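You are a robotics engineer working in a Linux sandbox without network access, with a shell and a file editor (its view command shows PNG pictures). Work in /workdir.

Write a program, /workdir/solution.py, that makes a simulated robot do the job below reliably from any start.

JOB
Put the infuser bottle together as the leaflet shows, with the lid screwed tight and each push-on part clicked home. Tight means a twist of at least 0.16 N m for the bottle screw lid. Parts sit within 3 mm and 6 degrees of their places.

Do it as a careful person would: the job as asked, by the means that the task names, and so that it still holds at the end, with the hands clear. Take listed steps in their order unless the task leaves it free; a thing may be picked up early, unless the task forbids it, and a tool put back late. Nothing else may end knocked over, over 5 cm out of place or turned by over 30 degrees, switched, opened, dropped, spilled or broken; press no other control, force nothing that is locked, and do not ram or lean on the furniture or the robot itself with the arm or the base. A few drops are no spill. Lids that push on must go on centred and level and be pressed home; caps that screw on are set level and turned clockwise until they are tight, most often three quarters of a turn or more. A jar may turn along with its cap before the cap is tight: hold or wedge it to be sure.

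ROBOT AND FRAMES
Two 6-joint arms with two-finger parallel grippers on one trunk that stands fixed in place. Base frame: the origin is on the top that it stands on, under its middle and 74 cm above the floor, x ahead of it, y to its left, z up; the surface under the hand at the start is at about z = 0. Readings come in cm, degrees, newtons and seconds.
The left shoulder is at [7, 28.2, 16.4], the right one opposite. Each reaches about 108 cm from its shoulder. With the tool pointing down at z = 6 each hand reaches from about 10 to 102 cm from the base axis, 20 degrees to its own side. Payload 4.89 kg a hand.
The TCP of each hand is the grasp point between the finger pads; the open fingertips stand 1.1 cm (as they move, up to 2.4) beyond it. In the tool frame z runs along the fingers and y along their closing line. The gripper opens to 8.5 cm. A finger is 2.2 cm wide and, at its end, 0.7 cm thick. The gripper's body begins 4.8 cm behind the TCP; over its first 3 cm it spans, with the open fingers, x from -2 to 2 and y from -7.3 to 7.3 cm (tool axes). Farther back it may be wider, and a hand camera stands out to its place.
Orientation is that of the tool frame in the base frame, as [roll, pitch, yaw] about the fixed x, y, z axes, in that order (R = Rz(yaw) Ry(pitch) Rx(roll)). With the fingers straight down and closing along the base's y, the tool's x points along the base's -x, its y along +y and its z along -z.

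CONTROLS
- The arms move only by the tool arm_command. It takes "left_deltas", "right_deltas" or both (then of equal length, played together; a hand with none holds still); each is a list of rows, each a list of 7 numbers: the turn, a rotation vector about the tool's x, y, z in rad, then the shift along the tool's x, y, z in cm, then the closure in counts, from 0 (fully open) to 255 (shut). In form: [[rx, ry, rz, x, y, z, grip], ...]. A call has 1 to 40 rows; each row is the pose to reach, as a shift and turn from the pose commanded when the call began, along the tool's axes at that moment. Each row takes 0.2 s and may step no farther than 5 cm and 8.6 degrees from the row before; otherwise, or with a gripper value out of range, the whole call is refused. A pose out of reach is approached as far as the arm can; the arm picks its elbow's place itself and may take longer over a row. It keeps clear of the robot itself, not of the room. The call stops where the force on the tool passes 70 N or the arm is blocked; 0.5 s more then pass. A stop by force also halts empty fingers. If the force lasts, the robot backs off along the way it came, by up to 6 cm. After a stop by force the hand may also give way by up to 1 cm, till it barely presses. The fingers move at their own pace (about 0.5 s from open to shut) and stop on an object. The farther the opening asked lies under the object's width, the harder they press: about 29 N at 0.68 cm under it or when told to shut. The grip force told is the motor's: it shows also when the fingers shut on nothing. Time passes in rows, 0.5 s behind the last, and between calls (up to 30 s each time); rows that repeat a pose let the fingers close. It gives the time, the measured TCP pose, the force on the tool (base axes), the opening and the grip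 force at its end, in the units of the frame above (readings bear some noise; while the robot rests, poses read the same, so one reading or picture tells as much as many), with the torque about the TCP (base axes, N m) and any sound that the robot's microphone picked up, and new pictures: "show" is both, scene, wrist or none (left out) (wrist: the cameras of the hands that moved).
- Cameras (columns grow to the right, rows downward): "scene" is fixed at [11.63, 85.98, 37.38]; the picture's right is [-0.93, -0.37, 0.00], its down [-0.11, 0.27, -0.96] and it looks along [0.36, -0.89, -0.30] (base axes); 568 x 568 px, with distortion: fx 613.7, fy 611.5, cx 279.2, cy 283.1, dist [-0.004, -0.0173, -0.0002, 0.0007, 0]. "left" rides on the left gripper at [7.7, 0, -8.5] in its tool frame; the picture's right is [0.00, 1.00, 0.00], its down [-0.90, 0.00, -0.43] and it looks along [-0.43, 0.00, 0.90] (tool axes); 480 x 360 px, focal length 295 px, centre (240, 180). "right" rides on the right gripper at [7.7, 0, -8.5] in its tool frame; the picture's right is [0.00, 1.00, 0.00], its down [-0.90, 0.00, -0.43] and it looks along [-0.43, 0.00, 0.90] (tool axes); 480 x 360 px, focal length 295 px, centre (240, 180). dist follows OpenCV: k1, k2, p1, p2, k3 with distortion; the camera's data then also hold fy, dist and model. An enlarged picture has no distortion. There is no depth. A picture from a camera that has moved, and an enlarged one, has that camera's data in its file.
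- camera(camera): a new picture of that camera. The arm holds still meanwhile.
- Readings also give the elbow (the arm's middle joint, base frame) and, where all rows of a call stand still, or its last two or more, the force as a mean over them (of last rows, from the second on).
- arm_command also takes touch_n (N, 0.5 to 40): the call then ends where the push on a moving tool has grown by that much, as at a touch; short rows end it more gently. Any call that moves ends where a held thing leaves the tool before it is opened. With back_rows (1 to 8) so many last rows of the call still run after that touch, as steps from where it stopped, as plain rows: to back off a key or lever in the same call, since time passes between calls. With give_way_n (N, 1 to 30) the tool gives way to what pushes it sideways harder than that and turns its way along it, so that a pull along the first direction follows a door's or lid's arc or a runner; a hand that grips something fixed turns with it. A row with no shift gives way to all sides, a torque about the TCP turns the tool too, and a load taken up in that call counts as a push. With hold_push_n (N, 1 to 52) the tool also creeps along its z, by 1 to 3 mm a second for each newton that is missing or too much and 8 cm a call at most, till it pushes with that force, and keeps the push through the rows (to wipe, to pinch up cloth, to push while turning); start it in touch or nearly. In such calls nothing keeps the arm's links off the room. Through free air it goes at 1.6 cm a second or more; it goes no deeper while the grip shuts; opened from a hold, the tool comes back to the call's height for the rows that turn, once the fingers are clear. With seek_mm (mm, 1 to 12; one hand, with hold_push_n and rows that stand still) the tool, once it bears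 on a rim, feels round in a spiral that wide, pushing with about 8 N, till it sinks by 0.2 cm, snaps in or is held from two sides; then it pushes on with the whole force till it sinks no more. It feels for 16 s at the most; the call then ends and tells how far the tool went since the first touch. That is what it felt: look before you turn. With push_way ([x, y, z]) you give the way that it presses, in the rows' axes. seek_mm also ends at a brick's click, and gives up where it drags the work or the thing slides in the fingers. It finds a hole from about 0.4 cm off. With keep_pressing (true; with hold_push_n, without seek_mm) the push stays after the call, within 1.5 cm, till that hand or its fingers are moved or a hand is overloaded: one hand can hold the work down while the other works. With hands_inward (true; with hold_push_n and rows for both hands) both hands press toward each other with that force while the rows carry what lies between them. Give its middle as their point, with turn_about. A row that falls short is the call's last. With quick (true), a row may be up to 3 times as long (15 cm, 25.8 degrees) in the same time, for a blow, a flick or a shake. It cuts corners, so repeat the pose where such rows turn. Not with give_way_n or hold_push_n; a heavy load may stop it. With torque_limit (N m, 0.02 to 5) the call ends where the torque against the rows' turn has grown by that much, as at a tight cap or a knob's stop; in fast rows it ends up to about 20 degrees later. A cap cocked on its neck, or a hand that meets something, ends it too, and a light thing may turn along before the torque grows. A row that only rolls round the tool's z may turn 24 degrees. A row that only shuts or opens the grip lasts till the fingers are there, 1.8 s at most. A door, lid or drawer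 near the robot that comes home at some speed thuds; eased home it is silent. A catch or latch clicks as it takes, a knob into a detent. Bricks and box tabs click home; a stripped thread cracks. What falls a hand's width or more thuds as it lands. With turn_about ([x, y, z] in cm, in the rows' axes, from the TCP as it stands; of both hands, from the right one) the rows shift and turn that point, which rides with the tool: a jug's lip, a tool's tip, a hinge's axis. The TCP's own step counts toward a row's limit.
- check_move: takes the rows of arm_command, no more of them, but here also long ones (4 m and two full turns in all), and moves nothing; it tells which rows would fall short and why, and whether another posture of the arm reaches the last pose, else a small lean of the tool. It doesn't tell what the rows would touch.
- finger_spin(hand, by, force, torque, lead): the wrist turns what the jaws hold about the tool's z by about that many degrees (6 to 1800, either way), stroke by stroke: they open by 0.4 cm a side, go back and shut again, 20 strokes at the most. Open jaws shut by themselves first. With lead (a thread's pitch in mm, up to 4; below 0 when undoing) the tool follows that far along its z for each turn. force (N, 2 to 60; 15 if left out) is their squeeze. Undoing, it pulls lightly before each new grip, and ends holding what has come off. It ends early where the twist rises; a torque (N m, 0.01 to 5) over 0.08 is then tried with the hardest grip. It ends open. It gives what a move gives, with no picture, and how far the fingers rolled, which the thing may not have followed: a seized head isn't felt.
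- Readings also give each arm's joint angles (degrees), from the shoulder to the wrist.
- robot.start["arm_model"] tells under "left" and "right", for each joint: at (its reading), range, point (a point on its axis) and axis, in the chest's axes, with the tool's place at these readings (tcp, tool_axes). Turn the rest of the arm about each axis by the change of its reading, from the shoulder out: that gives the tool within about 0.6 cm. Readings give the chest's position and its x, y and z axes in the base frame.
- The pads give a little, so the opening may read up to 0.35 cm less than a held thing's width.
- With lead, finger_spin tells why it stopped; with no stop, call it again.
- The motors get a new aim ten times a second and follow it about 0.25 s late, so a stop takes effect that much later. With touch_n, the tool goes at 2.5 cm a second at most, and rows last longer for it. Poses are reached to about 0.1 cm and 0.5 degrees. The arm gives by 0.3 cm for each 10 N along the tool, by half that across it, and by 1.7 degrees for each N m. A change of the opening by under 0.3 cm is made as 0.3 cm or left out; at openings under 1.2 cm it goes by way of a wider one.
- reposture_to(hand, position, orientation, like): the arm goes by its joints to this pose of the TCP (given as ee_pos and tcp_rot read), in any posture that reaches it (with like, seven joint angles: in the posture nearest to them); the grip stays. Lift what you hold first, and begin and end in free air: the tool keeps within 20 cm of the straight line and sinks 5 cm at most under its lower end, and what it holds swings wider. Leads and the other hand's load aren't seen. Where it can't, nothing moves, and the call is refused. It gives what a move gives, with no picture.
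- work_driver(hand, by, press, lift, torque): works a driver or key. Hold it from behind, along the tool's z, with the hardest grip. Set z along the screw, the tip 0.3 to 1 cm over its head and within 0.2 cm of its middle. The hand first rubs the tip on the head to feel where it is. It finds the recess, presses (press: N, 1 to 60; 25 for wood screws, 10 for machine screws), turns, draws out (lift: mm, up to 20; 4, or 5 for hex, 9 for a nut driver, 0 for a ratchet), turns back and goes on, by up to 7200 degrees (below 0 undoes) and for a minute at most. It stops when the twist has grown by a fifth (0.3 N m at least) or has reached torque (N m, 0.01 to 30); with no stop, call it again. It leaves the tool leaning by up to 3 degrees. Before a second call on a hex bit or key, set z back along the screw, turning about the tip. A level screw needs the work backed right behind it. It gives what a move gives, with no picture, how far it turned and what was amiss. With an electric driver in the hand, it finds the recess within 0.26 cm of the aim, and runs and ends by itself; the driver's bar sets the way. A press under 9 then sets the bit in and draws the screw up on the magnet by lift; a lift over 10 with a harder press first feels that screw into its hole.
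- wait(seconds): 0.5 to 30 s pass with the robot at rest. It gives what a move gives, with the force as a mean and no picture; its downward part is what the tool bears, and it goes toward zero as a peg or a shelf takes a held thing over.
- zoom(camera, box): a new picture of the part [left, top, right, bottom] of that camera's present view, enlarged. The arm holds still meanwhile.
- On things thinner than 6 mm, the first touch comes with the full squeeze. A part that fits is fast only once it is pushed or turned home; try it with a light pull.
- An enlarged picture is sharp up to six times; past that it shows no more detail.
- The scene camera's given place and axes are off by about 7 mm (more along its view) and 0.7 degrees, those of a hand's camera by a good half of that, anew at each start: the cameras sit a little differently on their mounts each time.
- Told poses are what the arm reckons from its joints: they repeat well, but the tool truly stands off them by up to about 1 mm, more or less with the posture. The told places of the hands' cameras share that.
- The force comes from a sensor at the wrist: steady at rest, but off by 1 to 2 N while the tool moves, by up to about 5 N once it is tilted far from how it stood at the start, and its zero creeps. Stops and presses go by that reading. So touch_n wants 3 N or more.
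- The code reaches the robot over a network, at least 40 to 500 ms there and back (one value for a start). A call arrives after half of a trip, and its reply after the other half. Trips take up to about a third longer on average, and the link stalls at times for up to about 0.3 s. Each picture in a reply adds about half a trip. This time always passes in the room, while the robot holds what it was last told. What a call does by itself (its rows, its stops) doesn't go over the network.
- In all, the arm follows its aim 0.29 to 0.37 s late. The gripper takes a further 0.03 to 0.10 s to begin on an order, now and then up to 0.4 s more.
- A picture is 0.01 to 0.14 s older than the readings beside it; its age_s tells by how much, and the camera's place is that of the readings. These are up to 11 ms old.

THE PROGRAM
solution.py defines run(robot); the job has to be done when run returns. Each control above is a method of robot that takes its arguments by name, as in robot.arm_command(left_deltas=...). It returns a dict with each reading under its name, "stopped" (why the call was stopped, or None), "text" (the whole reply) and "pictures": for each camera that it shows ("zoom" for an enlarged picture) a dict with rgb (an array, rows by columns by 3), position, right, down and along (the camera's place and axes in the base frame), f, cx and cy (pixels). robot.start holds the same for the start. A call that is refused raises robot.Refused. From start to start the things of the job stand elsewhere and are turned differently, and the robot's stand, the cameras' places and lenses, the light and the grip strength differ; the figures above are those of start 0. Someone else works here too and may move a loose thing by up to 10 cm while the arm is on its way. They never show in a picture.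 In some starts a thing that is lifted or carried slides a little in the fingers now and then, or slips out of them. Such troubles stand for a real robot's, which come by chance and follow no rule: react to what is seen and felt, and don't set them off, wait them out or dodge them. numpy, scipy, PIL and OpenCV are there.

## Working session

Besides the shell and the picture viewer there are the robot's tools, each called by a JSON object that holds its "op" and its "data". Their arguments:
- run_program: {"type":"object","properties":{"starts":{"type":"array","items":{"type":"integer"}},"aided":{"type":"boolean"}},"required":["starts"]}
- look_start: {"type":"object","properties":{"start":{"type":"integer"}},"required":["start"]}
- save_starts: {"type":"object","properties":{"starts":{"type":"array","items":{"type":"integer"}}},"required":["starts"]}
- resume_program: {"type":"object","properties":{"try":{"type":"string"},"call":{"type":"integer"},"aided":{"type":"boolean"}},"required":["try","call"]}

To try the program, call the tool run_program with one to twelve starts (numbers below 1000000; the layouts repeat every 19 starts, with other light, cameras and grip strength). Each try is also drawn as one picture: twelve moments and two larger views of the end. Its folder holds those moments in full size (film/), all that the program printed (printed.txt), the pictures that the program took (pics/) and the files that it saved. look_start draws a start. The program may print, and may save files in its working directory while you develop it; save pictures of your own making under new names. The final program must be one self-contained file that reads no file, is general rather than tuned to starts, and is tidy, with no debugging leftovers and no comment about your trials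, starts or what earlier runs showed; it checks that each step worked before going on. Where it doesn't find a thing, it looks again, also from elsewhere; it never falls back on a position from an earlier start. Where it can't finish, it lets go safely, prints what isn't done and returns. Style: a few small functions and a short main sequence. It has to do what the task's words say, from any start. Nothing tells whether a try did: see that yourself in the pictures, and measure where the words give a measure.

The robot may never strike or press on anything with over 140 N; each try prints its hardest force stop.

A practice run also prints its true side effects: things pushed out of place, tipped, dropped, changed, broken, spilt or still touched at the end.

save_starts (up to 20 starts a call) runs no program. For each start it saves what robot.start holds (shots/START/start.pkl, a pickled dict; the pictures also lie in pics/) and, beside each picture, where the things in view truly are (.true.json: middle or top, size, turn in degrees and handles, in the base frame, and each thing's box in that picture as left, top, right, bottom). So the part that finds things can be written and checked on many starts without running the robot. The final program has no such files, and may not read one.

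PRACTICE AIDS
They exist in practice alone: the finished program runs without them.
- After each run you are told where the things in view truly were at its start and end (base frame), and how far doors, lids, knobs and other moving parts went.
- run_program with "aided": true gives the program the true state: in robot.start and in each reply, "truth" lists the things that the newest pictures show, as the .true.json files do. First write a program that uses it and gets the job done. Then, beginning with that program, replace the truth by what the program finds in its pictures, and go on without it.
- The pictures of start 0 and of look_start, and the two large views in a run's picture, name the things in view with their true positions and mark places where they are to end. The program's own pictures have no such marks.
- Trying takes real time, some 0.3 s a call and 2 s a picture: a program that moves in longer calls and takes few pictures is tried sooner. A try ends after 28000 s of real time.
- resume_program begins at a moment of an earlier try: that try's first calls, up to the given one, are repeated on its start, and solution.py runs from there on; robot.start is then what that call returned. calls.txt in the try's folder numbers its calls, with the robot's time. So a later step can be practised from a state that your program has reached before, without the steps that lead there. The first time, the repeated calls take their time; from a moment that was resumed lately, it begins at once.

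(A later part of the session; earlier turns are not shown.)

```bash
cd /workdir; cat src/3_find.py src/4_arm.py
```

```text
def likeness(part, pose, view, reach):
    """How well the part's colour fills its outline and stops there, at the best place within reach of the pose."""
    cell = view.scale(pose.middle) * part.grain * 1.1
    centre, half, margin = view.project(pose.middle), 32, int(reach / part.grain / 1.1)
    dots = np.round((view.project(part.surface(pose)) - centre) / cell).astype(int)
    shape = np.zeros((2 * half + 1, 2 * half + 1), np.float32)
    shape[tuple(np.clip(dots + half, 0, 2 * half).T[::-1])] = 1
    rim = cv2.dilate(shape, np.ones((2 * max(2, int(0.3 / part.grain)) + 1,) * 2)) - shape
    steps = np.arange(-half - margin, half + margin + 1) * cell
    patch = cv2.remap(view.mask(part.colour), *np.float32(np.meshgrid(steps + centre[0], steps + centre[1])),
                      cv2.INTER_LINEAR)
    scores = cv2.matchTemplate(patch, shape / shape.sum() - rim / rim.sum(), cv2.TM_CCORR)
    _, score, _, spot = cv2.minMaxLoc(scores)
    return score, Pose(view.ground(centre + (np.array(spot) - margin) * cell, pose.middle[2]), pose.axis)


def guesses(part, views, rests, top):
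    """Resting poses in which the part would explain a patch of its colour, the likeliest first."""
    found = []
    for view in views:
        _, _, stats, centres = cv2.connectedComponentsWithStats(np.uint8(view.mask(part.colour)))
        for (*_, width, height, area), centre in zip(stats[1:], centres[1:]):
            spot = view.ground(centre, part.height / 2 + BOARD_TOP)
            scale = view.scale(spot)
            extent = max(width, height) / scale
            if area / scale ** 2 < 0.5 * part.radius * part.height or not part.size < extent < 6 * part.size + 8:
                continue
            if not top.could_hold(spot):
                continue
            for tilt, rise in rests:
                middle, reach = view.ground(centre, top.height(spot) + rise), 0.5 + max(extent / 2 - part.radius, 0)
                yaws = range(0, 360, 15 if part.size > 4 else 30) if 1 < tilt < 179 else [0]
                found += best_first(likeness(part, Pose(middle, heading(yaw, tilt)), view, reach) for yaw in yaws)[:4]
    distinct = []
    for score, pose in best_first(found):
        near = [other for other in distinct if np.linalg.norm(pose.middle - other.middle) < 1]
        if score > 0.3 and len(near) < 5 and all(angle(pose.axis, other.axis) > 25 for other in near):
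            distinct.append(pose)
    return distinct


def sightings(part, views, rests, top):
    """Poses in which the views may show the part, with scores."""
    found, before = [], part.pose
    for guess in guesses(part, views, rests, top)[:10]:
        part.pose = guess
        showing = [view for view in views if view.shows(part.surface(guess)[::99]).mean() > 0.8]
        if showing:
            score = fit(part, showing, loosely(0.4, 0.4, 7 if 1 < guess.tilt < 179 else 3))
            score *= np.mean([likeness(part, part.pose, view, 0.3)[0] for view in showing])
            found.append((score / (1 + ((part.pose.middle[2] - guess.middle[2]) / 0.8) ** 4), part.pose))
    part.pose = before
    return found


def neck_first(pose, views):
    """The body's pose, turned end for end if the fine lines of its thread show at the other end."""
    neck = np.array([circle(2.2, z, 0.3)[0] for z in np.arange(5.3, 7.1, 0.1)]) @ pose.frame.T
    views = [view for view in views if view.shows(np.array([BODY.at(1, pose), BODY.at(14, pose)])).all()]
    here, there = (sum(np.median(np.abs(np.diff(sample(view.log[..., 1], view.project(pose.middle + end)), axis=0)))
                       for view in views) for end in (neck, -neck))
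    return Pose(pose.middle, -pose.axis) if there > 1.2 * here else pose


def handle_direction(views):
    """The direction in which the carry loop's handle stands out."""
    bend = np.radians(np.arange(-90, 91, 15))
    centres = np.array([(x, 0, 0.1) for x in (3.1, 3.4, 3.7, 4) * 2 + (4.35,) * len(bend)])
    outward = np.array([(0, 1, 0)] * 4 + [(0, -1, 0)] * 4 + [(np.cos(a), np.sin(a), 0) for a in bend])
    shape = np.vstack([centres + outward * radius for radius in (0.95, 1.25, 0.65, 1.55)])
    signs = np.repeat([1, 1, -1, -1], len(centres))
    yaws = np.arange(-180, 180, 0.5)
    points = np.vstack([shape @ (LOOP.pose.frame @ turn(UP * a)).T for a in np.radians(yaws)]) + LOOP.pose.middle
    votes = np.zeros(len(yaws))
    for view in views:
        purple = sample(view.mask('purple'), view.project(points).reshape(len(yaws), -1, 2))
        votes += (purple - 0.5) * view.shows(points).reshape(purple.shape) @ signs
    return yaws[np.argmax(gaussian_filter1d(votes, 3, mode='wrap'))]


def coverage(views, points, colour):
    """For each point of a grid, the share of the views that show it in which it has this colour."""
    shown = np.array([view.shows(points.reshape(-1, 3)).reshape(points.shape[:2]) for view in views])
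    found = np.array([sample(view.mask(colour), view.project(points)) for view in views])
    return (shown * found).sum(axis=0) / np.maximum(shown.sum(axis=0), 1)


class Worktop:
    """The board, the low fittings on it, and the leaflet, tumblers and wall round it."""

    def __init__(self, views):
        x, y = np.meshgrid(np.arange(6, 62, 0.25), np.arange(-60, 60, 0.25), indexing='ij')
        points = np.dstack([x, y, np.full(x.shape, BOARD_TOP)])
        wood = coverage(views, points, 'wood')
        board = cv2.boxFilter(coverage(views, points, 'grey') - wood, -1, (305, 121), borderType=cv2.BORDER_CONSTANT)
        self.centre = points.reshape(-1, 3)[np.argmax(board), :2]
        self.fittings = points[(wood > 0.45) & (self.beyond(points).T < -1)]
        across = points[:1] * [0, 1, 0] + [self.centre[0] + 20.5, 0, 4.3]
        page = coverage(views, across, 'grey') - coverage(views, across, 'wood')
        self.leaflet = y[0, np.argmax(cv2.boxFilter(page, -1, (169, 1), borderType=cv2.BORDER_CONSTANT))]

    def beyond(self, points):
        """How far the points lie outside the board's outline."""
        return outside(*(np.abs(points[..., :2] - self.centre) - [15, 38]).T)

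    def height(self, point):
        return BOARD_TOP if self.beyond(point) < 0 else 0.0

    def distance(self, points):
        """How far the points are above the top, and how far from the leaflet, the tumblers and the wall."""
        ahead, aside, z = points[:, 0] - self.centre[0], np.abs(points[:, 1] - self.centre[1]), points[:, 2]
        leaflet = outside((17.6 - ahead) * 0.83 + z * 0.56, np.abs(points[:, 1] - self.leaflet) - 22.5, z - 26.5)
        tumblers = outside(17 - ahead, 42 - aside, z - 9.5)
        below = np.minimum(z, outside(self.beyond(points), z - BOARD_TOP))
        return below, np.min([leaflet, tumblers, 37 - ahead], axis=0)

    def could_hold(self, point):
        ahead, aside = point[0] - self.centre[0], abs(point[1] - self.centre[1])
        beside_leaflet = abs(point[1] - self.leaflet) > 21 and aside < 43
        return point[0] > 0 and ahead < 36 and aside < 65 and (ahead < 17.6 or beside_leaflet)


# ---------------------------------------------------------------- moving

JOINTS = [0, 1, 3, 4, 5, 6]
WRIST = 24


def hand_balls(width):
    """Balls (x, y, z, radius) in the tool's frame that make up the hand at this opening."""
    tip, half = fingertip(width), width / 2
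    side = [(x, half + 0.35, tip - 0.35, 0.35) for x in (-0.75, 0, 0.75)]
    side += [(x, half + 0.65, tip - back, 0.75) for x in (-0.4, 0.4) for back in (1.3, 2.3, 3.3)]
    side += [(0, half + 1.2, tip - 4.3, 1.4), (0, half + 2.3, tip - 5.2, 1.4), (0, 1.8, -7, 2),
             (0, 4.2 + half / 2, -5.4 - half / 5, 1.5), (0, 5.2 + half / 5, -6.4 - half / 2, 1.6),
             (7.75, 1.1, -10.15, 2.3), (5, 0, -11.5, 2), (-4.1, 0.8, -10.3, 2.1)]
    stem = [(0, 0, -9, 3.9), (0, 0, -12, 3.9), (0, 0, -15, 4.5), (0, 0, -19, 4.8), (0, 0, -WRIST, 6)]
    return np.vstack([side, np.multiply(side, [1, -1, 1, 1]), stem])


class Arm:
    """An arm with its gripper and camera, and the part that it holds."""

    def __init__(self, robot, side):
        start, model = robot.start, robot.start['arm_model'][side]
        chest, origin = np.array(start['chest axes']), start['chest position']
        self.robot, self.side, self.sign = robot, side, 1 if side == 'left' else -1
        self.zero, self.limits, points, axes = (np.array(model[k])[JOINTS] for k in ('at', 'range', 'point', 'axis'))
        self.points, self.axes = points @ chest + origin, unit(axes @ chest)
        self.tcp, self.tool = model['tcp'] @ chest + origin, (model['tool_axes'] @ chest).T
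        self.limits[[2, 4], 0], self.limits[2, 1] = 10, 160
        self.load, self.held, self.loose, self.steadying, self.clicks = None, None, 8.5, False, 0
        self.home = np.array([44, 42 * self.sign, 30])
        self.parked = self.balls(self.inverse(self.home, pointing(0)), 8.5)
        self.read(start)
        camera = start['pictures'][side]
        self.opening, self.f, self.eye = self.width, camera['f'], (camera['position'] - self.p) @ self.R
        self.lens = self.R.T @ np.column_stack([camera[key] for key in ('right', 'down', 'along')])

    def read(self, reply):
        self.p, self.joints, self.width, self.moment = (
            np.array(reply[f'{self.side}_{key}']) for key in ('ee_pos', 'joint angles', 'width', 'moment'))
        self.R = Rotation.from_euler('xyz', reply[f'{self.side}_tcp_rot'], degrees=True).as_matrix()
        self.joints, self.stopped = self.joints[JOINTS], reply['stopped']
        self.roll = -self.sign * self.joints[5]
        self.clicks += 'snap' in str(reply.get('heard'))
        if self.load:
            self.load.pose = self.held.moved(self.R, self.p)

    def hold(self, part):
        """Notes that the part, where it is now, moves with the hand."""
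        self.load, self.held = part, part.pose.moved(self.R.T, -self.p @ self.R)

    def lose_load(self):
        part, self.load = self.load, None
        part.pose = None
        raise Trouble(f'the {part.name} slipped out of the fingers')

    def forward(self, joints):
        """The tool's pose, and the joints' points and axes, at these joint angles."""
        R, shift, points, axes = np.eye(3), np.zeros(3), [], []
        for point, axis, change in zip(self.points, self.axes, np.radians(joints - self.zero)):
            points.append(R @ point + shift)
            axes.append(R @ axis)
            R = R @ turn(axis * change)
            shift = points[-1] - R @ point
        return R @ self.tcp + shift, R @ self.tool, np.array(points), np.array(axes)

    def inverse(self, p, R):
        """The joint angles for this pose of the tool, or None."""
        wrist = (p - WRIST * R[:, 2] - self.points[0])[:2]
        swivel = -self.sign * azimuth(wrist) - np.degrees(np.arcsin(min(13.3 / np.linalg.norm(wrist), 1)))
        joints = np.array([swivel, 0, 100, 100, 90, 0])
        for _ in range(30):
            now, axes_now, points, axes = self.forward(joints)
            error = np.r_[(p - now) / 30, rotation_vector(R @ axes_now.T)]
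            if np.abs(error).max() < 1e-3:
                joints[5] = wrapped(joints[5])
                within = (joints > self.limits[:, 0] + 2) & (joints < self.limits[:, 1] - 2)
                return joints if within.all() and abs(joints[0] - swivel) < 25 else None
            jacobian = np.hstack([np.cross(axes, now - points) / 30, axes])
            change = np.linalg.solve(jacobian @ jacobian.T + 1e-4 * np.eye(6), jacobian @ error)
            joints += np.degrees(change) * min(1, 0.6 / np.abs(change).max())
        return None

    def through(self, stops):
        """Joint angles a row apart that lead through the stops; none if a stop is out of reach."""
        if any(joints is None for joints in stops):
            return []
        path = []
        for a, b in zip(stops, stops[1:]):
            places = [self.forward(joints)[0] for joints in np.linspace(a, b, 9)]
            turned = np.linalg.norm((b - a) @ self.forward((a + b) / 2)[3])
            rows = max(2 * np.linalg.norm(np.diff(places, axis=0), axis=1).max(), turned / 6, *np.abs(b - a) / 6)
            path += list(np.linspace(a, b, int(rows + 0.9) + 1)[1:])
        return path or stops[-1:]

    def hand(self, p, R, width):
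        """The balls of the hand and the points of its load, with the tool in this pose."""
        balls = hand_balls(width)
        if self.load:
            balls = np.vstack([balls, np.pad(self.load.surface(self.held)[::37], ((0, 0), (0, 1)))])
        return np.column_stack([balls[:, :3] @ R.T + p, balls[:, 3]])

    def balls(self, joints, width):
        """The balls of the hand, its load and the arm's links at these joint angles."""
        p, R, points, _ = self.forward(joints)
        bends = [points[0] - 8 * UP, *points[:2], points[2] + points[1] - points[0], *points[2:5], p - WRIST * R[:, 2]]
        links = np.vstack([np.linspace(a, b, int(np.linalg.norm(b - a) / 5) + 2) for a, b in zip(bends, bends[1:])])
        return np.vstack([self.hand(p, R, width), np.pad(links, ((0, 0), (0, 1)), constant_values=5.5)])

    def rows(self, poses):
        grip = int(np.clip(round(255 * (1 - self.opening / 8.5)), 0, 255))
        rows, last = [], np.zeros(3)
        for p, R in poses:
            short = rotation_vector(self.R.T @ R)
            last = min(short, short - 2 * np.pi * unit(short + 1e-9), key=lambda v: np.linalg.norm(v - last))
            rows.append([*last.tolist(), *((p - self.p) @ self.R).tolist(), grip])
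        return {f'{self.side}_deltas': rows}

    def allows(self, poses):
        """Whether the robot can take the tool through these poses."""
        reply = self.robot.check_move(**self.rows(poses[::-1][::len(poses) // 20 + 1][::-1]))
        return not reply.get(f'{self.side} hand would fall short')

    def follow(self, poses, **options):
        """Takes the tool through the poses; tells why, if it was stopped on the way."""
        for start in range(0, len(poses), 40):
            try:
                self.read(self.robot.arm_command(**self.rows(poses[start:start + 40]), **options))
            except self.robot.Refused as refusal:
                raise Trouble(f'a move of the {self.side} arm was refused: {refusal}')
            pinched = abs(self.width - self.opening) > 0.12 or self.load is RING and self.opening > 1
            if self.load and (not pinched or 'left the tool' in str(self.stopped)):
                self.lose_load()
            if self.stopped:
                break
        return self.stopped

    def line(self, p, R, step=3.0):
        shift, rotation = p - self.p, rotation_vector(R @ self.R.T)
        count = int(max(np.linalg.norm(shift) / step, np.degrees(np.linalg.norm(rotation)) / 7)) + 1
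        return [(self.p + shift * k, turn(rotation * k) @ self.R) for k in np.linspace(0, 1, count + 1)[1:]]

    def go(self, p, R):
        """Moves straight to the pose and settles exactly there."""
        for _ in range(3):
            if self.follow(self.line(p, R) + [(p, R)]) or np.linalg.norm(self.p - p) < 0.04:
                break
        if np.linalg.norm(self.p - p) > 0.5:
            raise Trouble(f'the {self.side} arm was held up: {self.stopped}')

    def feel(self, p, step, force=4):
        """Moves toward the point until the tool touches something; tells by how much it fell short."""
        self.follow(self.line(p, self.R, step), touch_n=force)
        return np.linalg.norm(p - self.p)

    def back_off(self, distance):
        self.go(self.p - self.R[:, 2] * distance, self.R)

    def lift(self, distance):
        self.go(self.p + UP * distance, self.R)

    def stay(self, rows, **options):
        self.follow([(self.p, self.R)] * rows, **options)

    def grip(self, *openings):
        for self.opening in openings:
            self.stay(3)

    def view(self, point=None, size=0.0):
        """A picture from this hand's camera: all of it, or enlarged to show so much round the point."""
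        centre, half = np.array([240, 180]), 180
        if size:
            seen = ((point - self.p) @ self.R - self.eye) @ self.lens
            half = np.clip(self.f * size / max(seen[2], 1), 30, 180)
            centre = centre + self.f * seen[:2] / max(seen[2], 1)
        size = np.array([half * 8 / 3, half * 2])
        corner = np.clip(centre - size / 2, 0, [480, 360] - size)
        reply = self.robot.zoom(camera=self.side, box=[int(v) for v in (*corner, *corner + size)])
        return View(self, reply['pictures']['zoom'])
```

```bash
cd /workdir; cat src/5_bench.py
```

```text
class Bench:
    """Both arms, what stands round them, and the parts that are on the bottle so far."""

    def __init__(self, robot):
        self.arms, self.top, self.bottle = [Arm(robot, 'left'), Arm(robot, 'right')], None, [BOOT]
        self.random, self.caution = np.random.default_rng(0), 0.5

    def other(self, arm):
        return self.arms[arm is self.arms[0]]

    def nearer(self, point):
        """The arm on the point's side, with the other one out of its way."""
        arm = self.arms[int(point[1] < 0)]
        self.park(self.other(arm))
        return arm

    def clearance(self, arm, joints, width, touch=(), alone=False):
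        """The room that the arm has at these joint angles; alone, with the other arm parked.

        The fingers may touch the given parts, and their tips and the load may come close to the top.
        """
        if joints is None:
            return -np.inf
        balls, other = arm.balls(joints, width), self.other(arm)
        points, radii = balls[:, :3], balls[:, 3]
        others = other.parked if alone else other.balls(other.joints, other.width)
        gaps = [(cdist(points, others[:, :3]) - others[:, 3]).min(axis=1)]
        gaps += [part.distance(points) + 99 * (part in touch) * (radii < 1.6)
                 for part in PARTS if part.pose and part is not arm.load]
        if self.top:
            below, around = self.top.distance(points)
            gaps += [around - self.caution, radii + (below - radii) * np.where(radii < 1, 10, 1)]
        return (np.min(gaps, axis=0) - radii).min()

    def route(self, arm, p, R):
        """Poses that lead to this one well clear of everything, or None."""
        last, width = arm.inverse(p, R), max(arm.width, arm.opening)
        if last is None:
            return None
        needed = min(1.7, *(self.clearance(arm, joints, width) for joints in (arm.joints, last))) - 0.2
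        heights = (0, 12, 17, 22, 27, 33)[int(np.linalg.norm(p - arm.p) > 12):]
        for retreat, height in product((0, 7), heights):
            ends = [(q - S[:, 2] * retreat, S) for q, S in ((arm.p, arm.R), (p, R))]
            raised = [(q + UP * max(0, height - (arm.hand(q, S, width) @ [0, 0, 1, -1]).min()), S) for q, S in ends]
            path = arm.through([arm.joints, *(arm.inverse(*pose) for pose in (ends[0], *raised, ends[1])), last])
            if path and all(self.clearance(arm, joints, width) > needed for joints in path):
                poses = [arm.forward(joints)[:2] for joints in path[:-1]] + [(p, R)]
                return poses if arm.allows(poses) else None
        return None

    def travel(self, arm, p, R):
        """Takes the tool to the pose if there is a clear way; tells whether there was."""
        poses = self.route(arm, p, R)
        if poses and arm.follow(poses + [(p, R)]):
            self.caution += 1.5
            raise Trouble(f'the {arm.side} arm was held up: {arm.stopped}')
        return poses is not None

    def park(self, arm):
        places = arm.home + np.array([[0, 0, 0], [-4, -6 * arm.sign, 4], [2, 6 * arm.sign, 8]])
        if np.linalg.norm(arm.p - arm.home) > 2 and not any(self.travel(arm, p, pointing(0)) for p in places):
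            raise Trouble(f'the {arm.side} arm has no clear way back')

    def view_from(self, arm, p, R, point, size):
        """A view of the point with the tool in this pose; None if it can't go there."""
        if self.clearance(arm, arm.inverse(p, R), arm.opening) > 1.5 and self.travel(arm, p, R):
            return arm.view(point, size)
        return None

    def look(self, arm, point, R, direction, distance, size=0.0):
        """A view of the point from so far, along a direction in the tool's frame; None if the hand can't go there."""
        p = point - R @ (unit(np.array(direction, float)) * distance + arm.eye)
        return self.view_from(arm, p, R, point, size)

    def look_round(self, arm, part, p, R, count):
        """So many views of the part from beside this pose of the tool, and one from the pose, where the tool stays."""
        tall = part.pose.tilt < 25 and part.height > 4 * part.radius
        subject = (part.at(part.height - 1), part.radius + 1.8) if tall else (part.pose.middle, part.size + 1)
        shifts = ([-6, 0, -2], [-2, 6, -2], [-2, -6, -2], [3, 0, -5])
        views = first(count, (self.view_from(arm, p + R @ shift, R, *subject) for shift in shifts))
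        if not self.travel(arm, p, R):
            raise Trouble(f'the {arm.side} arm has no clear way to the {part.name}')
        return views + [arm.view(*subject)]

    def survey(self, stations):
        """Wide views from both hands, at stations (x, y toward the hand's side, lean)."""
        views = []
        for arm in self.arms:
            self.park(self.other(arm))
            arm.grip(8.5)
            views += [arm.view() for x, y, lean in stations
                      if self.travel(arm, np.array([x, y * arm.sign, 33]), pointing(0, lean))]
        self.park(arm)
        return views

    def calibrate(self, arm):
        """Finds how the arm's camera sits from views of the boot; tells whether that worked."""
        before = arm.eye, arm.lens, BOOT.pose
        self.park(self.other(arm))
        views = [self.look(arm, BOOT.pose.middle, pointing(yaw * arm.sign), [-back, side, 1], distance, 4.5)
                 for yaw, back, side, distance in ((-100, .2, .35, 22), (-100, .6, -.35, 36), (0, .2, 0, 38),
                                                   (0, .6, 0, 24), (50, .2, -.35, 22), (50, .6, .25, 25))]
        agreed = [fit_mount(arm, [view for view in views if view]) for _ in range(3)][-1]
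        if not agreed:
            arm.eye, arm.lens, BOOT.pose = before
        return agreed
```

```bash
cd /workdir; sed -n 1,330p src/6_steps.py
```

```text
# ---------------------------------------------------------------- finding

RAIL_HEIGHT = 0.75
SIGHT = heading(180, 22)
NEAR_STATIONS = ((39, 33, 0), (39, 11, 0), (31, 11, -20), (33, 33, -20))
FAR_STATIONS = ((42, 52, 0), (32, 52, -15), (48, 22, 0), (30, 0, -30), (30, 22, -30))


def places(bench, part, views, margin):
    """The likeliest poses of the part in the views, with scores: it stands unless it lies by that margin."""
    standing, *lying = [rest for rest in part.rests if rest[0] < 179 or part not in (SLEEVE, LOOP, RING)]
    kinds = [([standing], 1), (lying, margin)]
    if part in (LOOP, STRAINER, RING):
        kinds.append(([(0, standing[1] + RAIL_HEIGHT)], 1))
    found = [(score * weight * 0.5 ** sum(np.linalg.norm(pose.middle - decoy) < 2 for decoy in part.decoys), pose)
             for rests, weight in kinds for score, pose in sightings(part, views, rests, bench.top)]
    taken = [other for other in bench.bottle if other.pose and other.colour == part.colour]
    distinct = []
    for score, pose in best_first(found):
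        if all(other.distance(pose.middle) > 0 for other in taken):
            if all(part.distance(pose.middle, other) > 0 for _, other in distinct):
                distinct.append((score, pose))
    return distinct[:4]


def share_out(parts, options):
    """The best-scoring poses for the parts, one or none for each, that don't put one part within another."""
    def worth(choice):
        placed = [(part, pose) for part, (_, pose) in zip(parts, choice) if pose]
        apart = all(part.distance(other.middle, pose) > 0 for (part, pose), (_, other) in permutations(placed, 2))
        return apart * sum(score for score, _ in choice)

    return [pose for _, pose in max(product(*([(0.1, None), *found] for found in options)), key=worth)]


def identify(bench, wanted, views, margin=0.7):
    """Finds the wanted parts in the views, among the loose ones of their colours; tells whether all are shown."""
    for colour in {part.colour for part in wanted}:
        group = [part for part in PARTS if part.colour == colour and (part in wanted or part not in bench.bottle)]
        before = [part.pose for part in group]
        for part in group:
            part.pose = None
        poses = share_out(group, [places(bench, part, views, margin) for part in group])
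        for part, pose, old in zip(group, poses, before):
            ousted = old and any(other and part.distance(other.middle, old) < 0 for other in poses)
            part.pose = pose if pose or ousted or part in wanted else old
            if pose and part is BODY:
                part.pose = neck_first(pose, views)
            if pose and part is LOOP:
                part.yaw = handle_direction(views)
    return all(part.pose for part in wanted)


def look_again(bench, part, close):
    """Looks from two sides at where the part was, closely or widely; tells whether it may still be there."""
    last, arm = part.pose, bench.nearer(part.pose.middle)
    distances, size = ((17 + 1.5 * part.size, 36), 1.2 * part.size + 1.5) if close else ((42,), 0)
    arm.opening = 8.5
    stances = [(pointing(azimuth(last.axis) + yaw), distance)
               for distance, yaw in product(distances, (90, 270, 45, 225, 135, 315, 0, 180))]
    views = first(2, (bench.look(arm, last.middle, R, SIGHT, distance, size) for R, distance in stances
                      if in_sight(part, last.middle - R @ SIGHT * distance)))
    found = views and identify(bench, [part], views, 0.85 if close else 0.7)
    if close and views:
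        part.decoys = [] if found else [*part.decoys, last.middle]
    part.pose = part.pose or last
    return found or not views


def in_sight(part, eye):
    """Whether the other parts leave most of this one in view."""
    points = part.surface(part.pose)[::99]
    return all(hidden(points, eye, other).mean() < 0.2 for other in PARTS if other.pose and other is not part)


def search(bench, part):
    """Looks for a part round about where it was, and then everywhere; tells whether it was found."""
    if part.pose and look_again(bench, part, close=False) and look_again(bench, part, close=True):
        return True
    for stations in (NEAR_STATIONS, FAR_STATIONS):
        if identify(bench, [part], bench.survey(stations)) and look_again(bench, part, close=True):
            return True
    part.pose = None
    return False


def find(bench, part):
    if not search(bench, part):
        raise Trouble(f'the {part.name} is not to be seen')


def take_stock(bench):
    """Finds the board and the parts, and how the cameras sit on the hands."""
    views = bench.survey(NEAR_STATIONS)
    bench.top = Worktop(views)
    for part in (BOOT, BODY):
        if not identify(bench, [part], views):
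            find(bench, part)
    for arm in bench.arms[::-1]:
        if not bench.calibrate(arm):
            find(bench, BOOT)
            if not bench.calibrate(arm):
                raise Trouble(f'the views of the {arm.side} camera do not agree')
    identify(bench, PARTS[1:], views)


# ---------------------------------------------------------------- handling

HANDLE_YAW = -90


class Step:
    """How a part is held and where it goes. Heights count from the part's foot, seat and rim from the boot's.

    guide: the part on the bottle that it is centred on; tips, width, aside: the usual grip, from above;
    flanks: heights for a grip that leans; rim: the height that the fingertips can't pass when it is to drop in;
    enter, squeeze, release: the fingers' openings; press: their opening for pressing on its top.
    """

    def __init__(self, part, guide, seat, tips, width, flanks=None, aside=0.0, rim=None, clicks=False,
                 enter=None, squeeze=None, release=None, press=0.0):
        self.part, self.guide, self.seat, self.tips, self.width = part, guide, seat, tips, width
        self.flanks, self.aside, self.rim, self.clicks = flanks or [part.height / 2], aside, rim, clicks
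        self.enter, self.squeeze = enter or width + 1.2, squeeze or [max(width - 1, 0)]
        self.release, self.press = release or [width + 0.8], press
        self.lean = 30 if part is LOOP else 8


STEPS = [
    Step(BODY, BOOT, seat=0.4, tips=13.4, width=4.45, flanks=[10.5, 11.3, 9, 7.5, 14.2, 5.5], clicks=True, press=3.4),
    Step(SLEEVE, BODY, seat=2.4, tips=3.7, width=0.57, aside=2.72, rim=15.4, press=5.35),
    Step(LOOP, BODY, seat=13.1, tips=0.08, width=5.6, flanks=[0.45], press=4.7),
    Step(BASKET, LOOP, seat=6.9, tips=8.85, width=3.63, flanks=[5.3, 4, 2.5], press=2.8),
    Step(STICK, BASKET, seat=7.3, tips=7.15, width=2.2, flanks=[5, 6.5, 3.5], rim=16.7,
         squeeze=[2.5, 1.75], release=[2.35]),
    Step(STOPPER, STICK, seat=14.46, tips=1.4, width=1.17, flanks=[0.68], rim=16.6, clicks=True,
         squeeze=[1.5, 0.85], release=[1.7]),
    Step(STRAINER, BASKET, seat=16.1, tips=1.05, width=0.99, flanks=[0.66], clicks=True),
    Step(RING, STRAINER, seat=15.7, tips=0.15, width=1.95, rim=16.9, enter=1.25, squeeze=[1.95], release=[1.3],
         press=3.85),
    Step(LID, STRAINER, seat=13.9, tips=2.3, width=5.55, press=3.0),
    Step(SPOUT, LID, seat=18.0, tips=1.4, width=1.41, flanks=[2.3], clicks=True),
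    Step(CAP, SPOUT, seat=18.86, tips=1.3, width=2.3, clicks=True),
]


def unsunk(part):
    """The part's pose, raised if it was seen a little within the board or the top."""
    lowest = part.surface(part.pose)[:, 2].min()
    return part.pose.moved(np.eye(3), UP * max(0, BOARD_TOP * (lowest > BOARD_TOP / 2) - lowest))


class Grasp:
    """A way to take a part where it is: by the hand's yaw against the part, its lean, and a height on the part."""

    def __init__(self, step, yaw, lean, height):
        part, pose = step.part, unsunk(step.part)
        self.style, self.usual, self.tolerance = (yaw, lean, height), pose.tilt < 25 and abs(lean) < step.lean, 0.25
        R = pointing(yaw + (azimuth(-pose.axis) if 25 <= pose.tilt < 165 else part.yaw), lean)
        if pose.tilt < 25 and abs(lean) < 5:
            R = pose.frame @ R
            self.width, self.enter, self.squeeze = step.width, step.enter, step.squeeze
            tips = part.at(step.tips, pose) + R[:, 1] * step.aside
        else:
            point, surface = part.at(height, pose), part.surface(pose)
            self.width = part.girth(height)
            self.squeeze = [self.width - (0.5 if part.size < 2 else 1)]
            if abs(R[:, 1] @ pose.axis) > 0.1 and pose.tilt >= 25 or part in (RING, SLEEVE):
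                across = (surface - point) @ R[:, 1]
                point = point + R[:, 1] * (across.min() + across.max()) / 2
                self.width, self.tolerance, self.squeeze = np.ptp(across), np.ptp(across) - 0.2, [0]
            self.enter, room = self.width + 1.1, point[2] - surface[:, 2].min() - 0.1
            sine, cosine = abs(R[2, 0]) + 1e-6, -R[2, 2]
            depth = min(0.15 * self.width + 0.08 if self.squeeze[0] else 2, room / (sine + cosine))
            raised = max(0, 1.1 - (room - depth * cosine) / sine)
            tips = point + R[:, 2] * depth + R[:, 0] * np.sign(R[2, 0]) * raised
        self.p, self.R = tips - R[:, 2] * fingertip(min(self.width, 8.5)), R
        self.above = self.p + R[:, 2] * min(((part.surface(pose) - self.p) @ R[:, 2]).min() - 5, -3)
        self.held = pose.moved(R.T, -self.p @ R)


def landings(part, held, width):
    """Ways to set down a part that is so held with the hand clear of the top, the most upright first.

    Each is the part's tilt, the upward direction in the tool's frame, and the height of the part's middle.
    """
    balls, surface = hand_balls(width), part.surface(held)
    pivot, fingers = unit([0, 1, 0] - held.axis * held.axis[1]), balls[:, 3] < 1
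    tilts = [*part.tipping * np.array([0, 0.3, 0.6, 0.75]), *(tilt for tilt, _ in part.rests[1:])]
    for tilt, side in product(tilts, (1, -1)):
        up = turn(pivot * side * np.radians(tilt)) @ held.axis
        heights = balls[:, :3] @ up - balls[:, 3]
        floor = min(heights[fingers].min(), (surface @ up).min()) - 0.1
        if up[2] < -0.1 and heights[~fingers].min() - floor > 0.9 and (surface @ up).min() - floor < 0.6:
            yield tilt, up, held.middle @ up - floor


def grasp_kinds(step):
    """Lists of ways to take the part as it lies, from the best kind to the last resort."""
    part, tilt = step.part, step.part.pose.tilt
    if tilt < 25:
        yaws = [yaw for yaw in range(0, 360, 15) if part is not LOOP or abs(wrapped(2 * yaw)) <= 90]
        for slant in (0, 4, 15, 25, 35, 45):
            yield [Grasp(step, yaw, lean, step.flanks[0]) for yaw, lean in product(yaws, {slant, -slant})]
        return
    yaws, leans = range(0, 360, 30), (0, 12, -12, 25, -25, 35, -35, 45, -45, 54, -54, 62, -62)
    square = [Grasp(step, *style) for style in product((0, 180) if tilt < 165 else yaws, leans, step.flanks)]
    ends = [next(landings(part, grasp.held, grasp.width), [180])[0] for grasp in square]
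    for low, high in ((0, part.tipping), (part.tipping, tilt - 20), (max(part.tipping, tilt - 20), 181)):
        yield [grasp for grasp, end in zip(square, ends) if low <= end < high]
    askew = [Grasp(step, yaw, lean, part.height / 2) for yaw, lean in product(yaws, leans[:9])]
    yield [grasp for grasp in askew if grasp.enter < 8.5]


def weigh(bench, step, arm, grasp):
    """How good a grasp is with this arm, mostly by the room that it leaves; None if it leaves none."""
    part, height = step.part, grasp.style[2]
    stops = [arm.inverse(p, grasp.R) for p in np.linspace(grasp.p, grasp.above, 3)]
    if part is LOOP and grasp.usual:
        stops.append(arm.inverse(BODY.at(22), turn(UP * np.radians(HANDLE_YAW - part.yaw)) @ grasp.R))
    room = min(bench.clearance(arm, joints, grasp.enter, [part], alone=True) for joints in stops)
    if room < 0.05:
        return None
    strain = np.abs(stops[0] - [25, 15, 115, 130, 90, 0]).max() / 60
    drawback = abs(grasp.held.tilt - 135) / 10 + 0.4 * abs(height - step.flanks[0]) if part.pose.tilt >= 25 else 0
    return 4 * min(room, 1.5) - strain - drawback + 0.3 * bench.random.random(), arm, grasp


def plan_grasp(bench, step):
    """The best arm and grasp to take the part with."""
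    refused = Counter()
    for grasps in grasp_kinds(step):
        options = filter(None, (weigh(bench, step, arm, grasp) for arm, grasp in product(bench.arms, grasps)))
        for _, arm, grasp in best_first(options):
            if refused[arm, grasp.style[1]] < 6:
                bench.park(bench.other(arm))
                arm.opening = grasp.enter
                poses = bench.route(arm, grasp.above, grasp.R)
                if poses and arm.allows(poses + [(grasp.p + grasp.R[:, 2] * 0.3, grasp.R)]):
                    return arm, grasp
                refused[arm, grasp.style[1]] += 1
    raise Trouble(f'no hand can get at the {step.part.name}')


def make_sure(bench, part):
    """Looks closely at a part that does not stand, and at the stopper, which from afar looks like the spout."""
    doubtful = part.pose and (part.pose.tilt > 5 or part is STOPPER) and not on_bottle(part)
    if not part.pose or doubtful and not look_again(bench, part, close=True):
        find(bench, part)


def on_bottle(part):
    return np.linalg.norm((part.pose.middle - BOOT.pose.middle)[:2]) < BOOT.radius


def approach(bench, step):
    """Brings a hand over the part and sees exactly where the part is; returns the arm and the way to take it."""
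    part = step.part
    make_sure(bench, part)
    for _ in range(4):
        arm, grasp = plan_grasp(bench, step)
        expected, views = part.pose, bench.look_round(arm, part, grasp.above, grasp.R, 1)
        refit(part, views, loosely(0.4, 0.3, 6), loosely(0.6, 0.8, 6))
        if fit(part, views[-1:], loosely(0.03, 0.03, 0.3)) < 0.2:
            part.pose = expected
            find(bench, part)
        elif np.linalg.norm(part.pose.middle - expected.middle) < 1.2 and angle(part.pose.axis, expected.axis) < 12:
            fit(part, views, loosely(0.1, 0.1, 2))
            if part.pose.tilt < 4:
                part.pose = Pose(part.pose.middle)
                fit(part, views, loosely(0.1, 0.1, 0))
            return arm, Grasp(step, *grasp.style)
    raise Trouble(f'the {part.name} is not where it seemed to be')


def pick(arm, part, grasp):
    """Closes the hand on the part and lifts it."""
    arm.go(grasp.above + grasp.R[:, 2] * 2, grasp.R)
    if arm.feel(grasp.p, 0.4) < 0.25:
        arm.go(grasp.p, grasp.R)
        arm.grip(*grasp.squeeze)
        if abs(arm.width - grasp.width) < grasp.tolerance:
            arm.loose = grasp.enter
            arm.hold(part)
            arm.lift(4)
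            return
        arm.grip(grasp.enter)
    arm.go(grasp.above, grasp.R)
    raise Trouble(f'the fingers missed the {part.name}')


def check_load(arm):
    """Sees how the part sits in the fingers, where it may have slid, and returns the view."""
    part, pose, (x, y, z) = arm.load, arm.load.pose, arm.R.T
    view = arm.view(pose.middle, 6 if part is LOOP else part.size + 1)
    pivot = np.cross(y, pose.middle - arm.p - z * (fingertip(arm.width) - 0.4))
    doubt = np.array([[*0.06 * x, 0, 0, 0], [*0.15 * z, 0, 0, 0], [*0.03 * pivot, *0.03 * y]])
    score, seen = refit(part, [view], *([*doubt * scale, [*0.05 * y, 0, 0, 0]] for scale in (1, 4))), part.pose
    if score < 0.15 and part is RING and arm.opening > 1:
        arm.lose_load()
    slid = score > 0.15 and (np.linalg.norm(seen.middle - pose.middle) > 0.2 or angle(seen.axis, pose.axis) > 2.5)
    part.pose = seen if slid else pose
    arm.hold(part)
    return view


def placing(arm, pose, yaw=0.0):
    """The tool's pose that puts the held part in that pose, turned by yaw from how the hand stands."""
    R = turn(UP * np.radians(yaw)) @ swing(arm.load.pose.axis, pose.axis) @ arm.R
    return pose.middle - R @ arm.held.middle, R


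def free_spots(bench, part):
    """Places on the board with room round them, the nearer ones first."""
    x, y = np.meshgrid(np.arange(-11, 9, 2), np.arange(-33, 34, 3))
    spots = np.column_stack([x.ravel(), y.ravel(), 0 * x.ravel()]) + [*bench.top.centre, BOARD_TOP]
    gaps = [other.distance(spots) - 3 - 5 * (other is BOOT) for other in PARTS if other.pose and other is not part]
    room = np.min(gaps + [cdist(spots, bench.top.fittings).min(axis=1), spots[:, 0] - 24], axis=0) - part.radius
    return spots[np.argsort(np.linalg.norm(spots - part.pose.middle, axis=1) / 10 - np.minimum(room, 4))][:12]


def put_down(bench, arm):
    """Sets the held part on a free spot of the board: upright, or else with its top pointing away from the bottle."""
    for (_, up, rise), spot in product(landings(arm.load, arm.held, arm.width), free_spots(bench, arm.load)):
        options, outward = [], np.sign(spot[1] - BOOT.pose.middle[1])
        for yaw in np.radians(range(0, 360, 20)):
            R = turn(UP * yaw) @ swing(arm.R @ up, UP) @ arm.R
            p = spot + UP * rise - R @ arm.held.middle
```

```bash
cd /workdir; sed -n 331,647p src/6_steps.py
```

```text
            room = min(bench.clearance(arm, arm.inverse(p + shift, R), arm.loose) for shift in (UP, -5 * R[:, 2]))
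            if room > 1:
                options.append((min(room, 4) + 3 * outward * R[1] @ arm.held.axis, p, R))
        for _, p, R in best_first(options)[:2]:
            if bench.travel(arm, p + UP * 1.5, R):
                return set_down(arm, arm.held.moved(R, p))
    raise Trouble(f'there is no room to put the {arm.load.name} down')


def set_down(arm, pose):
    """Lowers the held part till it touches in this pose, and eases the fingers off it."""
    part = arm.load
    check_load(arm)
    p, R = placing(arm, pose)
    arm.go(p + UP * 0.8, R)
    arm.feel(p - UP * 0.6, 0.1)
    let_go(arm, *arm.width + np.sign(arm.loose - arm.width) * np.array([-0.1, 0.3]), arm.loose)
    arm.back_off(min(part.height, 4) + 2)
    if part is LOOP:
        part.yaw = handle_direction([arm.view(part.pose.middle, 6.5)])


def let_go(arm, *openings):
    arm.load = None
    arm.grip(*openings)


# ---------------------------------------------------------------- assembling


def seat_of(step):
    """The pose that the part has on the bottle."""
    return Pose([*step.guide.pose.middle[:2], BOARD_TOP + step.seat + step.part.height / 2])


def bottle_top(bench):
    return max(part.at(part.height)[2] for part in bench.bottle)


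def move_bottle(bench, marker, before):
    """Notes that the bottle stands where this one of its parts was seen, not where that was before."""
    shift, marker.pose = (marker.pose.middle - before.middle) * [1, 1, 0], before
    for part in bench.bottle:
        part.pose = Pose(part.pose.middle + shift)


def locate_bottle(bench, guide, views):
    """Sees exactly where the bottle stands, by one of its parts."""
    before = guide.pose
    refit(guide, views, loosely(0.12, 0.05, 0), loosely(0.4, 0.05, 0))
    if fit(guide, views, loosely(0.06, 0.05, 0)) < 0.2:
        guide.pose = before
        raise Trouble('the bottle is not where it was')
    move_bottle(bench, guide, before)


def find_bottle(bench, views):
    """Finds the bottle in wide views, if it no longer stands where it stood."""
    marker = [part for part in bench.bottle if part in (BOOT, SLEEVE, LID)][-1]
    before = marker.pose
    stays = max([likeness(marker, before, view, 0.4)[0] for view in views if view.shows(before.middle[None])] + [0])
    if stays < 0.25:
        found = sightings(marker, views, [(0, before.middle[2] - BOARD_TOP)], bench.top)
        marker.pose = best_first([(0.12, before), *found])[0][1]
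        move_bottle(bench, marker, before)


def carry_over(bench, arm, step):
    """Brings the held part over the bottle, upright and centred."""
    part, seat, options = step.part, seat_of(step), []
    lift = UP * (bottle_top(bench) + 2.2 - part.at(0, seat)[2])
    for yaw in [HANDLE_YAW - part.yaw] if part is LOOP else range(-180, 180, 15):
        p, R = placing(arm, seat, yaw)
        joints = arm.inverse(p + lift, R)
        if bench.clearance(arm, joints, arm.width) > 0.5:
            options.append((abs(joints[5] - (150 * arm.sign if part is LID else arm.joints[5])), p + lift, R))
    if not options:
        raise Trouble(f'there is no room over the bottle for the {part.name}')
    _, p, R = min(options, key=lambda option: option[0])
    locate_bottle(bench, step.guide, bench.look_round(arm, step.guide, p, R, 2))
    view = check_load(arm)
    if angle(-arm.R[:, 2], part.pose.axis) > step.lean:
        raise Trouble(f'the {part.name} has turned in the fingers')
    amiss = wrapped(HANDLE_YAW - handle_direction([view])) if part is LOOP else 0
    p, R = placing(arm, seat_of(step), amiss if abs(amiss) < 20 else 0)
    arm.go(p + lift - UP * 1.2, R)


def lower(arm, step):
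    """Feels the held part down into its place, trying a little aside if it catches on an edge."""
    start, R = arm.p, arm.R
    end = placing(arm, seat_of(step))[0] + UP * (0.8 if step.part is LID else 0)
    if step.rim:
        end[2] = BOARD_TOP + step.rim + fingertip(arm.width)
    for distance, yaw in [(0, 0), *product([0.08], range(0, 360, 90)), *product([0.16], range(30, 390, 60))]:
        target = end + distance * heading(yaw)
        arm.go(np.array([*target[:2], arm.p[2]]), R)
        arm.feel(target - UP * (0 if step.part is STICK else 0.15), 0.15)
        if step.part is LID and arm.p[2] > end[2] + 0.32:
            arm.stay(8, hold_push_n=6, seek_mm=3)
        if arm.p[2] < end[2] + 0.32:
            if step.rim:
                arm.go(np.array([*target[:2], arm.p[2] + 0.03]), R)
            return
        arm.lift(0.9)
    arm.go(start + UP, R)
    raise Trouble(f'the {step.part.name} does not go in')


def push(arm, forces):
    """Presses harder and harder until something clicks."""
    clicks = arm.clicks
    for force in forces:
        arm.stay(8, hold_push_n=force, push_way=(-arm.R[2]).tolist())
        if arm.clicks > clicks:
            return


def press(bench, arm, step):
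    """Presses on the part's top with the fingertips."""
    top = step.part.at(step.part.height, seat_of(step)) + UP * fingertip(step.press)
    R = swing(arm.R[:, 2], -UP) @ arm.R
    arm.go(np.array([*arm.p[:2], max(top[2], arm.p[2]) + 1.5]), arm.R)
    arm.grip(step.press)
    arm.go(np.array([*top[:2], arm.p[2]]), R)
    arm.feel(top - UP * 0.3, 0.15)
    push(arm, (14, 22, 30, 36) if step.clicks else (8,))


def reach_round(bench, arm, point, lean, spot, way):
    """Leans the open hand toward the bottle, where a way (in, down) takes this spot of the tool to the point."""
    for yaw in (135, 125, 145, 155, 115, 170, 100, 190, 80):
        R = pointing(180 - yaw * arm.sign, -lean)
        p = point - R @ spot
        start = p - R[:, 2] * way[0] + UP * way[1]
        if bench.clearance(arm, arm.inverse(p, R), arm.opening, [*bench.bottle, SLEEVE]) > 0.5:
            if bench.travel(arm, start, R):
                return p
    raise Trouble(f'the {arm.side} hand has no room beside the bottle')


def stroke_down(bench, arm, step):
    """Strokes the sleeve down the body with the lower corners of the fingers."""
    arm.grip(step.press)
    top = SLEEVE.at(SLEEVE.height, seat_of(step))
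    arm.feel(reach_round(bench, arm, top, 55, [-1.1, 0, fingertip(step.press)], (0, 11)), 0.5, force=15)
    arm.grip(8.5)
    arm.back_off(7)


def hold_bottle(bench, arm):
    """Grips the bottle from the side, between the sleeve and the loop."""
    arm.opening = 8.5
    p = reach_round(bench, arm, BODY.at(9.1), 84, [0, 0, 0], (8, 0))
    arm.steadying = True
    if arm.feel(p, 0.4) < 0.3:
        arm.grip(6.5, 5.8, 5.3, 4.0)
    if abs(arm.width - 5.15) > 0.3:
        raise Trouble('the bottle could not be held')


def release_bottle(arm):
    arm.grip(5.0, 5.6, 8.5)
    arm.back_off(8)
    arm.steadying = False


def twist(arm, degrees, step, **options):
    """Turns the hand clockwise about the lid's axis."""
    axis = LID.pose.middle
    turns = [turn(-UP * a) for a in np.radians(np.linspace(0, degrees, int(abs(degrees) / step) + 2)[1:])]
    return arm.follow([(axis + T @ (arm.p - axis), T @ arm.R) for T in turns], **options)


def screw_tight(arm, step):
    """Turns the lid, a wrist's sweep at a time and slowly once it is snug, until it takes 0.3 N m."""
    arm.stay(4, hold_push_n=6)
    slack = arm.moment[2]
    for _ in range(40):
        if arm.roll > 164:
            let_go(arm, 6.6)
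            twist(arm, -165 - arm.roll, 8)
            arm.grip(*step.squeeze)
            arm.hold(LID)
            arm.stay(4, hold_push_n=6)
        elif arm.stopped or arm.moment[2] - slack > 0.12:
            twist(arm, 4, 2, hold_push_n=6)
        else:
            twist(arm, min(120, 168 - arm.roll), 8, hold_push_n=6, torque_limit=0.15)
        if arm.moment[2] - slack > 0.3:
            if LID.pose.middle[2] < seat_of(step).middle[2] + 0.35:
                return
            break
    arm.read(arm.robot.finger_spin(hand=arm.side, by=-900, force=25, lead=-4))
    arm.grip(*step.squeeze)
    arm.lift(4)
    raise Trouble('the lid does not screw down tight')


def rise_clear(bench, arm, step):
    arm.lift(max(bottle_top(bench), BOARD_TOP + step.seat + step.part.height) + 5.5 - arm.p[2])


def is_seated(bench, arm, step):
    """Looks whether the part sits in its place; it keeps the pose in which it is seen on the bottle."""
    part = step.part
    part.pose = seat = seat_of(step)
    rise_clear(bench, arm, step)
    arm.opening = 8.5
    views = bench.look_round(arm, part, np.array([*seat.middle[:2], arm.p[2]]), swing(arm.R[:, 2], -UP) @ arm.R, 1)
    if refit(part, views, loosely(0.2, 0.2, 3), loosely(0.3, 1, 6)) < 0.17:
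        part.pose = None
        return False
    if part is LOOP:
        part.yaw = handle_direction([arm.view(seat.middle, 6.5)])
        if abs(wrapped(part.yaw - HANDLE_YAW)) > 5:
            return False
    miss = part.pose.middle - seat.middle
    return abs(miss[2]) < 0.25 and np.linalg.norm(miss) < 0.7 and part.pose.tilt < 5


def settle(bench, arm, step, clicks):
    """Tells whether the part is home, heard to click or seen in its place, after pressing on it if need be."""
    for presses in range(3):
        if presses:
            (stroke_down if step.part is SLEEVE else press)(bench, arm, step)
        if arm.clicks > clicks or (presses or not step.clicks) and is_seated(bench, arm, step):
            return True
    return False


def mount(bench, step):
    """Puts the part on the bottle, or else somewhere better to take it from; tells whether it is on."""
    part, (arm, grasp) = step.part, approach(bench, step)
    pick(arm, part, grasp)
    if not grasp.usual:
        put_down(bench, arm)
        return False
    if part is LID:
        bench.park(arm)
        hold_bottle(bench, bench.other(arm))
    carry_over(bench, arm, step)
    clicks = arm.clicks
    lower(arm, step)
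    if part is LID:
        screw_tight(arm, step)
    elif step.clicks and not step.rim and arm.clicks == clicks:
        push(arm, (14, 22))
    let_go(arm, *step.release)
    if part is not LID and not settle(bench, arm, step, clicks):
        raise Trouble(f'the {part.name} does not sit right')
    rise_clear(bench, arm, step)
    free_hands(bench)
    return True


def free_hands(bench):
    for arm in bench.arms:
        if arm.steadying:
            release_bottle(arm)
    for arm in bench.arms:
        if arm.load:
            put_down(bench, arm)


def recover(bench, step):
    """Frees the hands and looks anew where everything is; tells whether the part has fallen into its place."""
    free_hands(bench)
    views = bench.survey(NEAR_STATIONS)
    find_bottle(bench, views)
    identify(bench, PARTS[len(bench.bottle):], views)
    if search(bench, step.part):
        return False
    arm = bench.nearer(BOOT.pose.middle)
    if not bench.travel(arm, BOOT.at(32), pointing(0)):
        raise Trouble(f'the {arm.side} arm has no clear way to the bottle')
    seated = settle(bench, arm, step, arm.clicks)
    rise_clear(bench, arm, step)
    return seated


def complete(bench, step):
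    """Keeps at a step until its part is on the bottle."""
    action = mount
    for _ in range(14):
        try:
            if action(bench, step):
                seat = seat_of(step)
                step.part.pose = Pose([*(step.part.pose or seat).middle[:2], seat.middle[2]])
                bench.bottle.append(step.part)
                return
            action = mount
        except Trouble as trouble:
            print(trouble)
            action = recover
    raise Trouble(f'the {step.part.name} could not be fitted')


def withdraw(bench):
    """Lets go of everything and takes both hands away."""
    for action, subject in ((free_hands, bench), *((bench.park, arm) for arm in bench.arms)):
        try:
            action(subject)
        except Trouble as trouble:
            print(trouble)


def run(robot):
    bench = Bench(robot)
    try:
        take_stock(bench)
        for step in STEPS:
            complete(bench, step)
        print('the bottle is assembled')
    except Trouble as trouble:
        print(f'{trouble}; not done:', ', '.join(part.name for part in PARTS if part not in bench.bottle))
    withdraw(bench)
```

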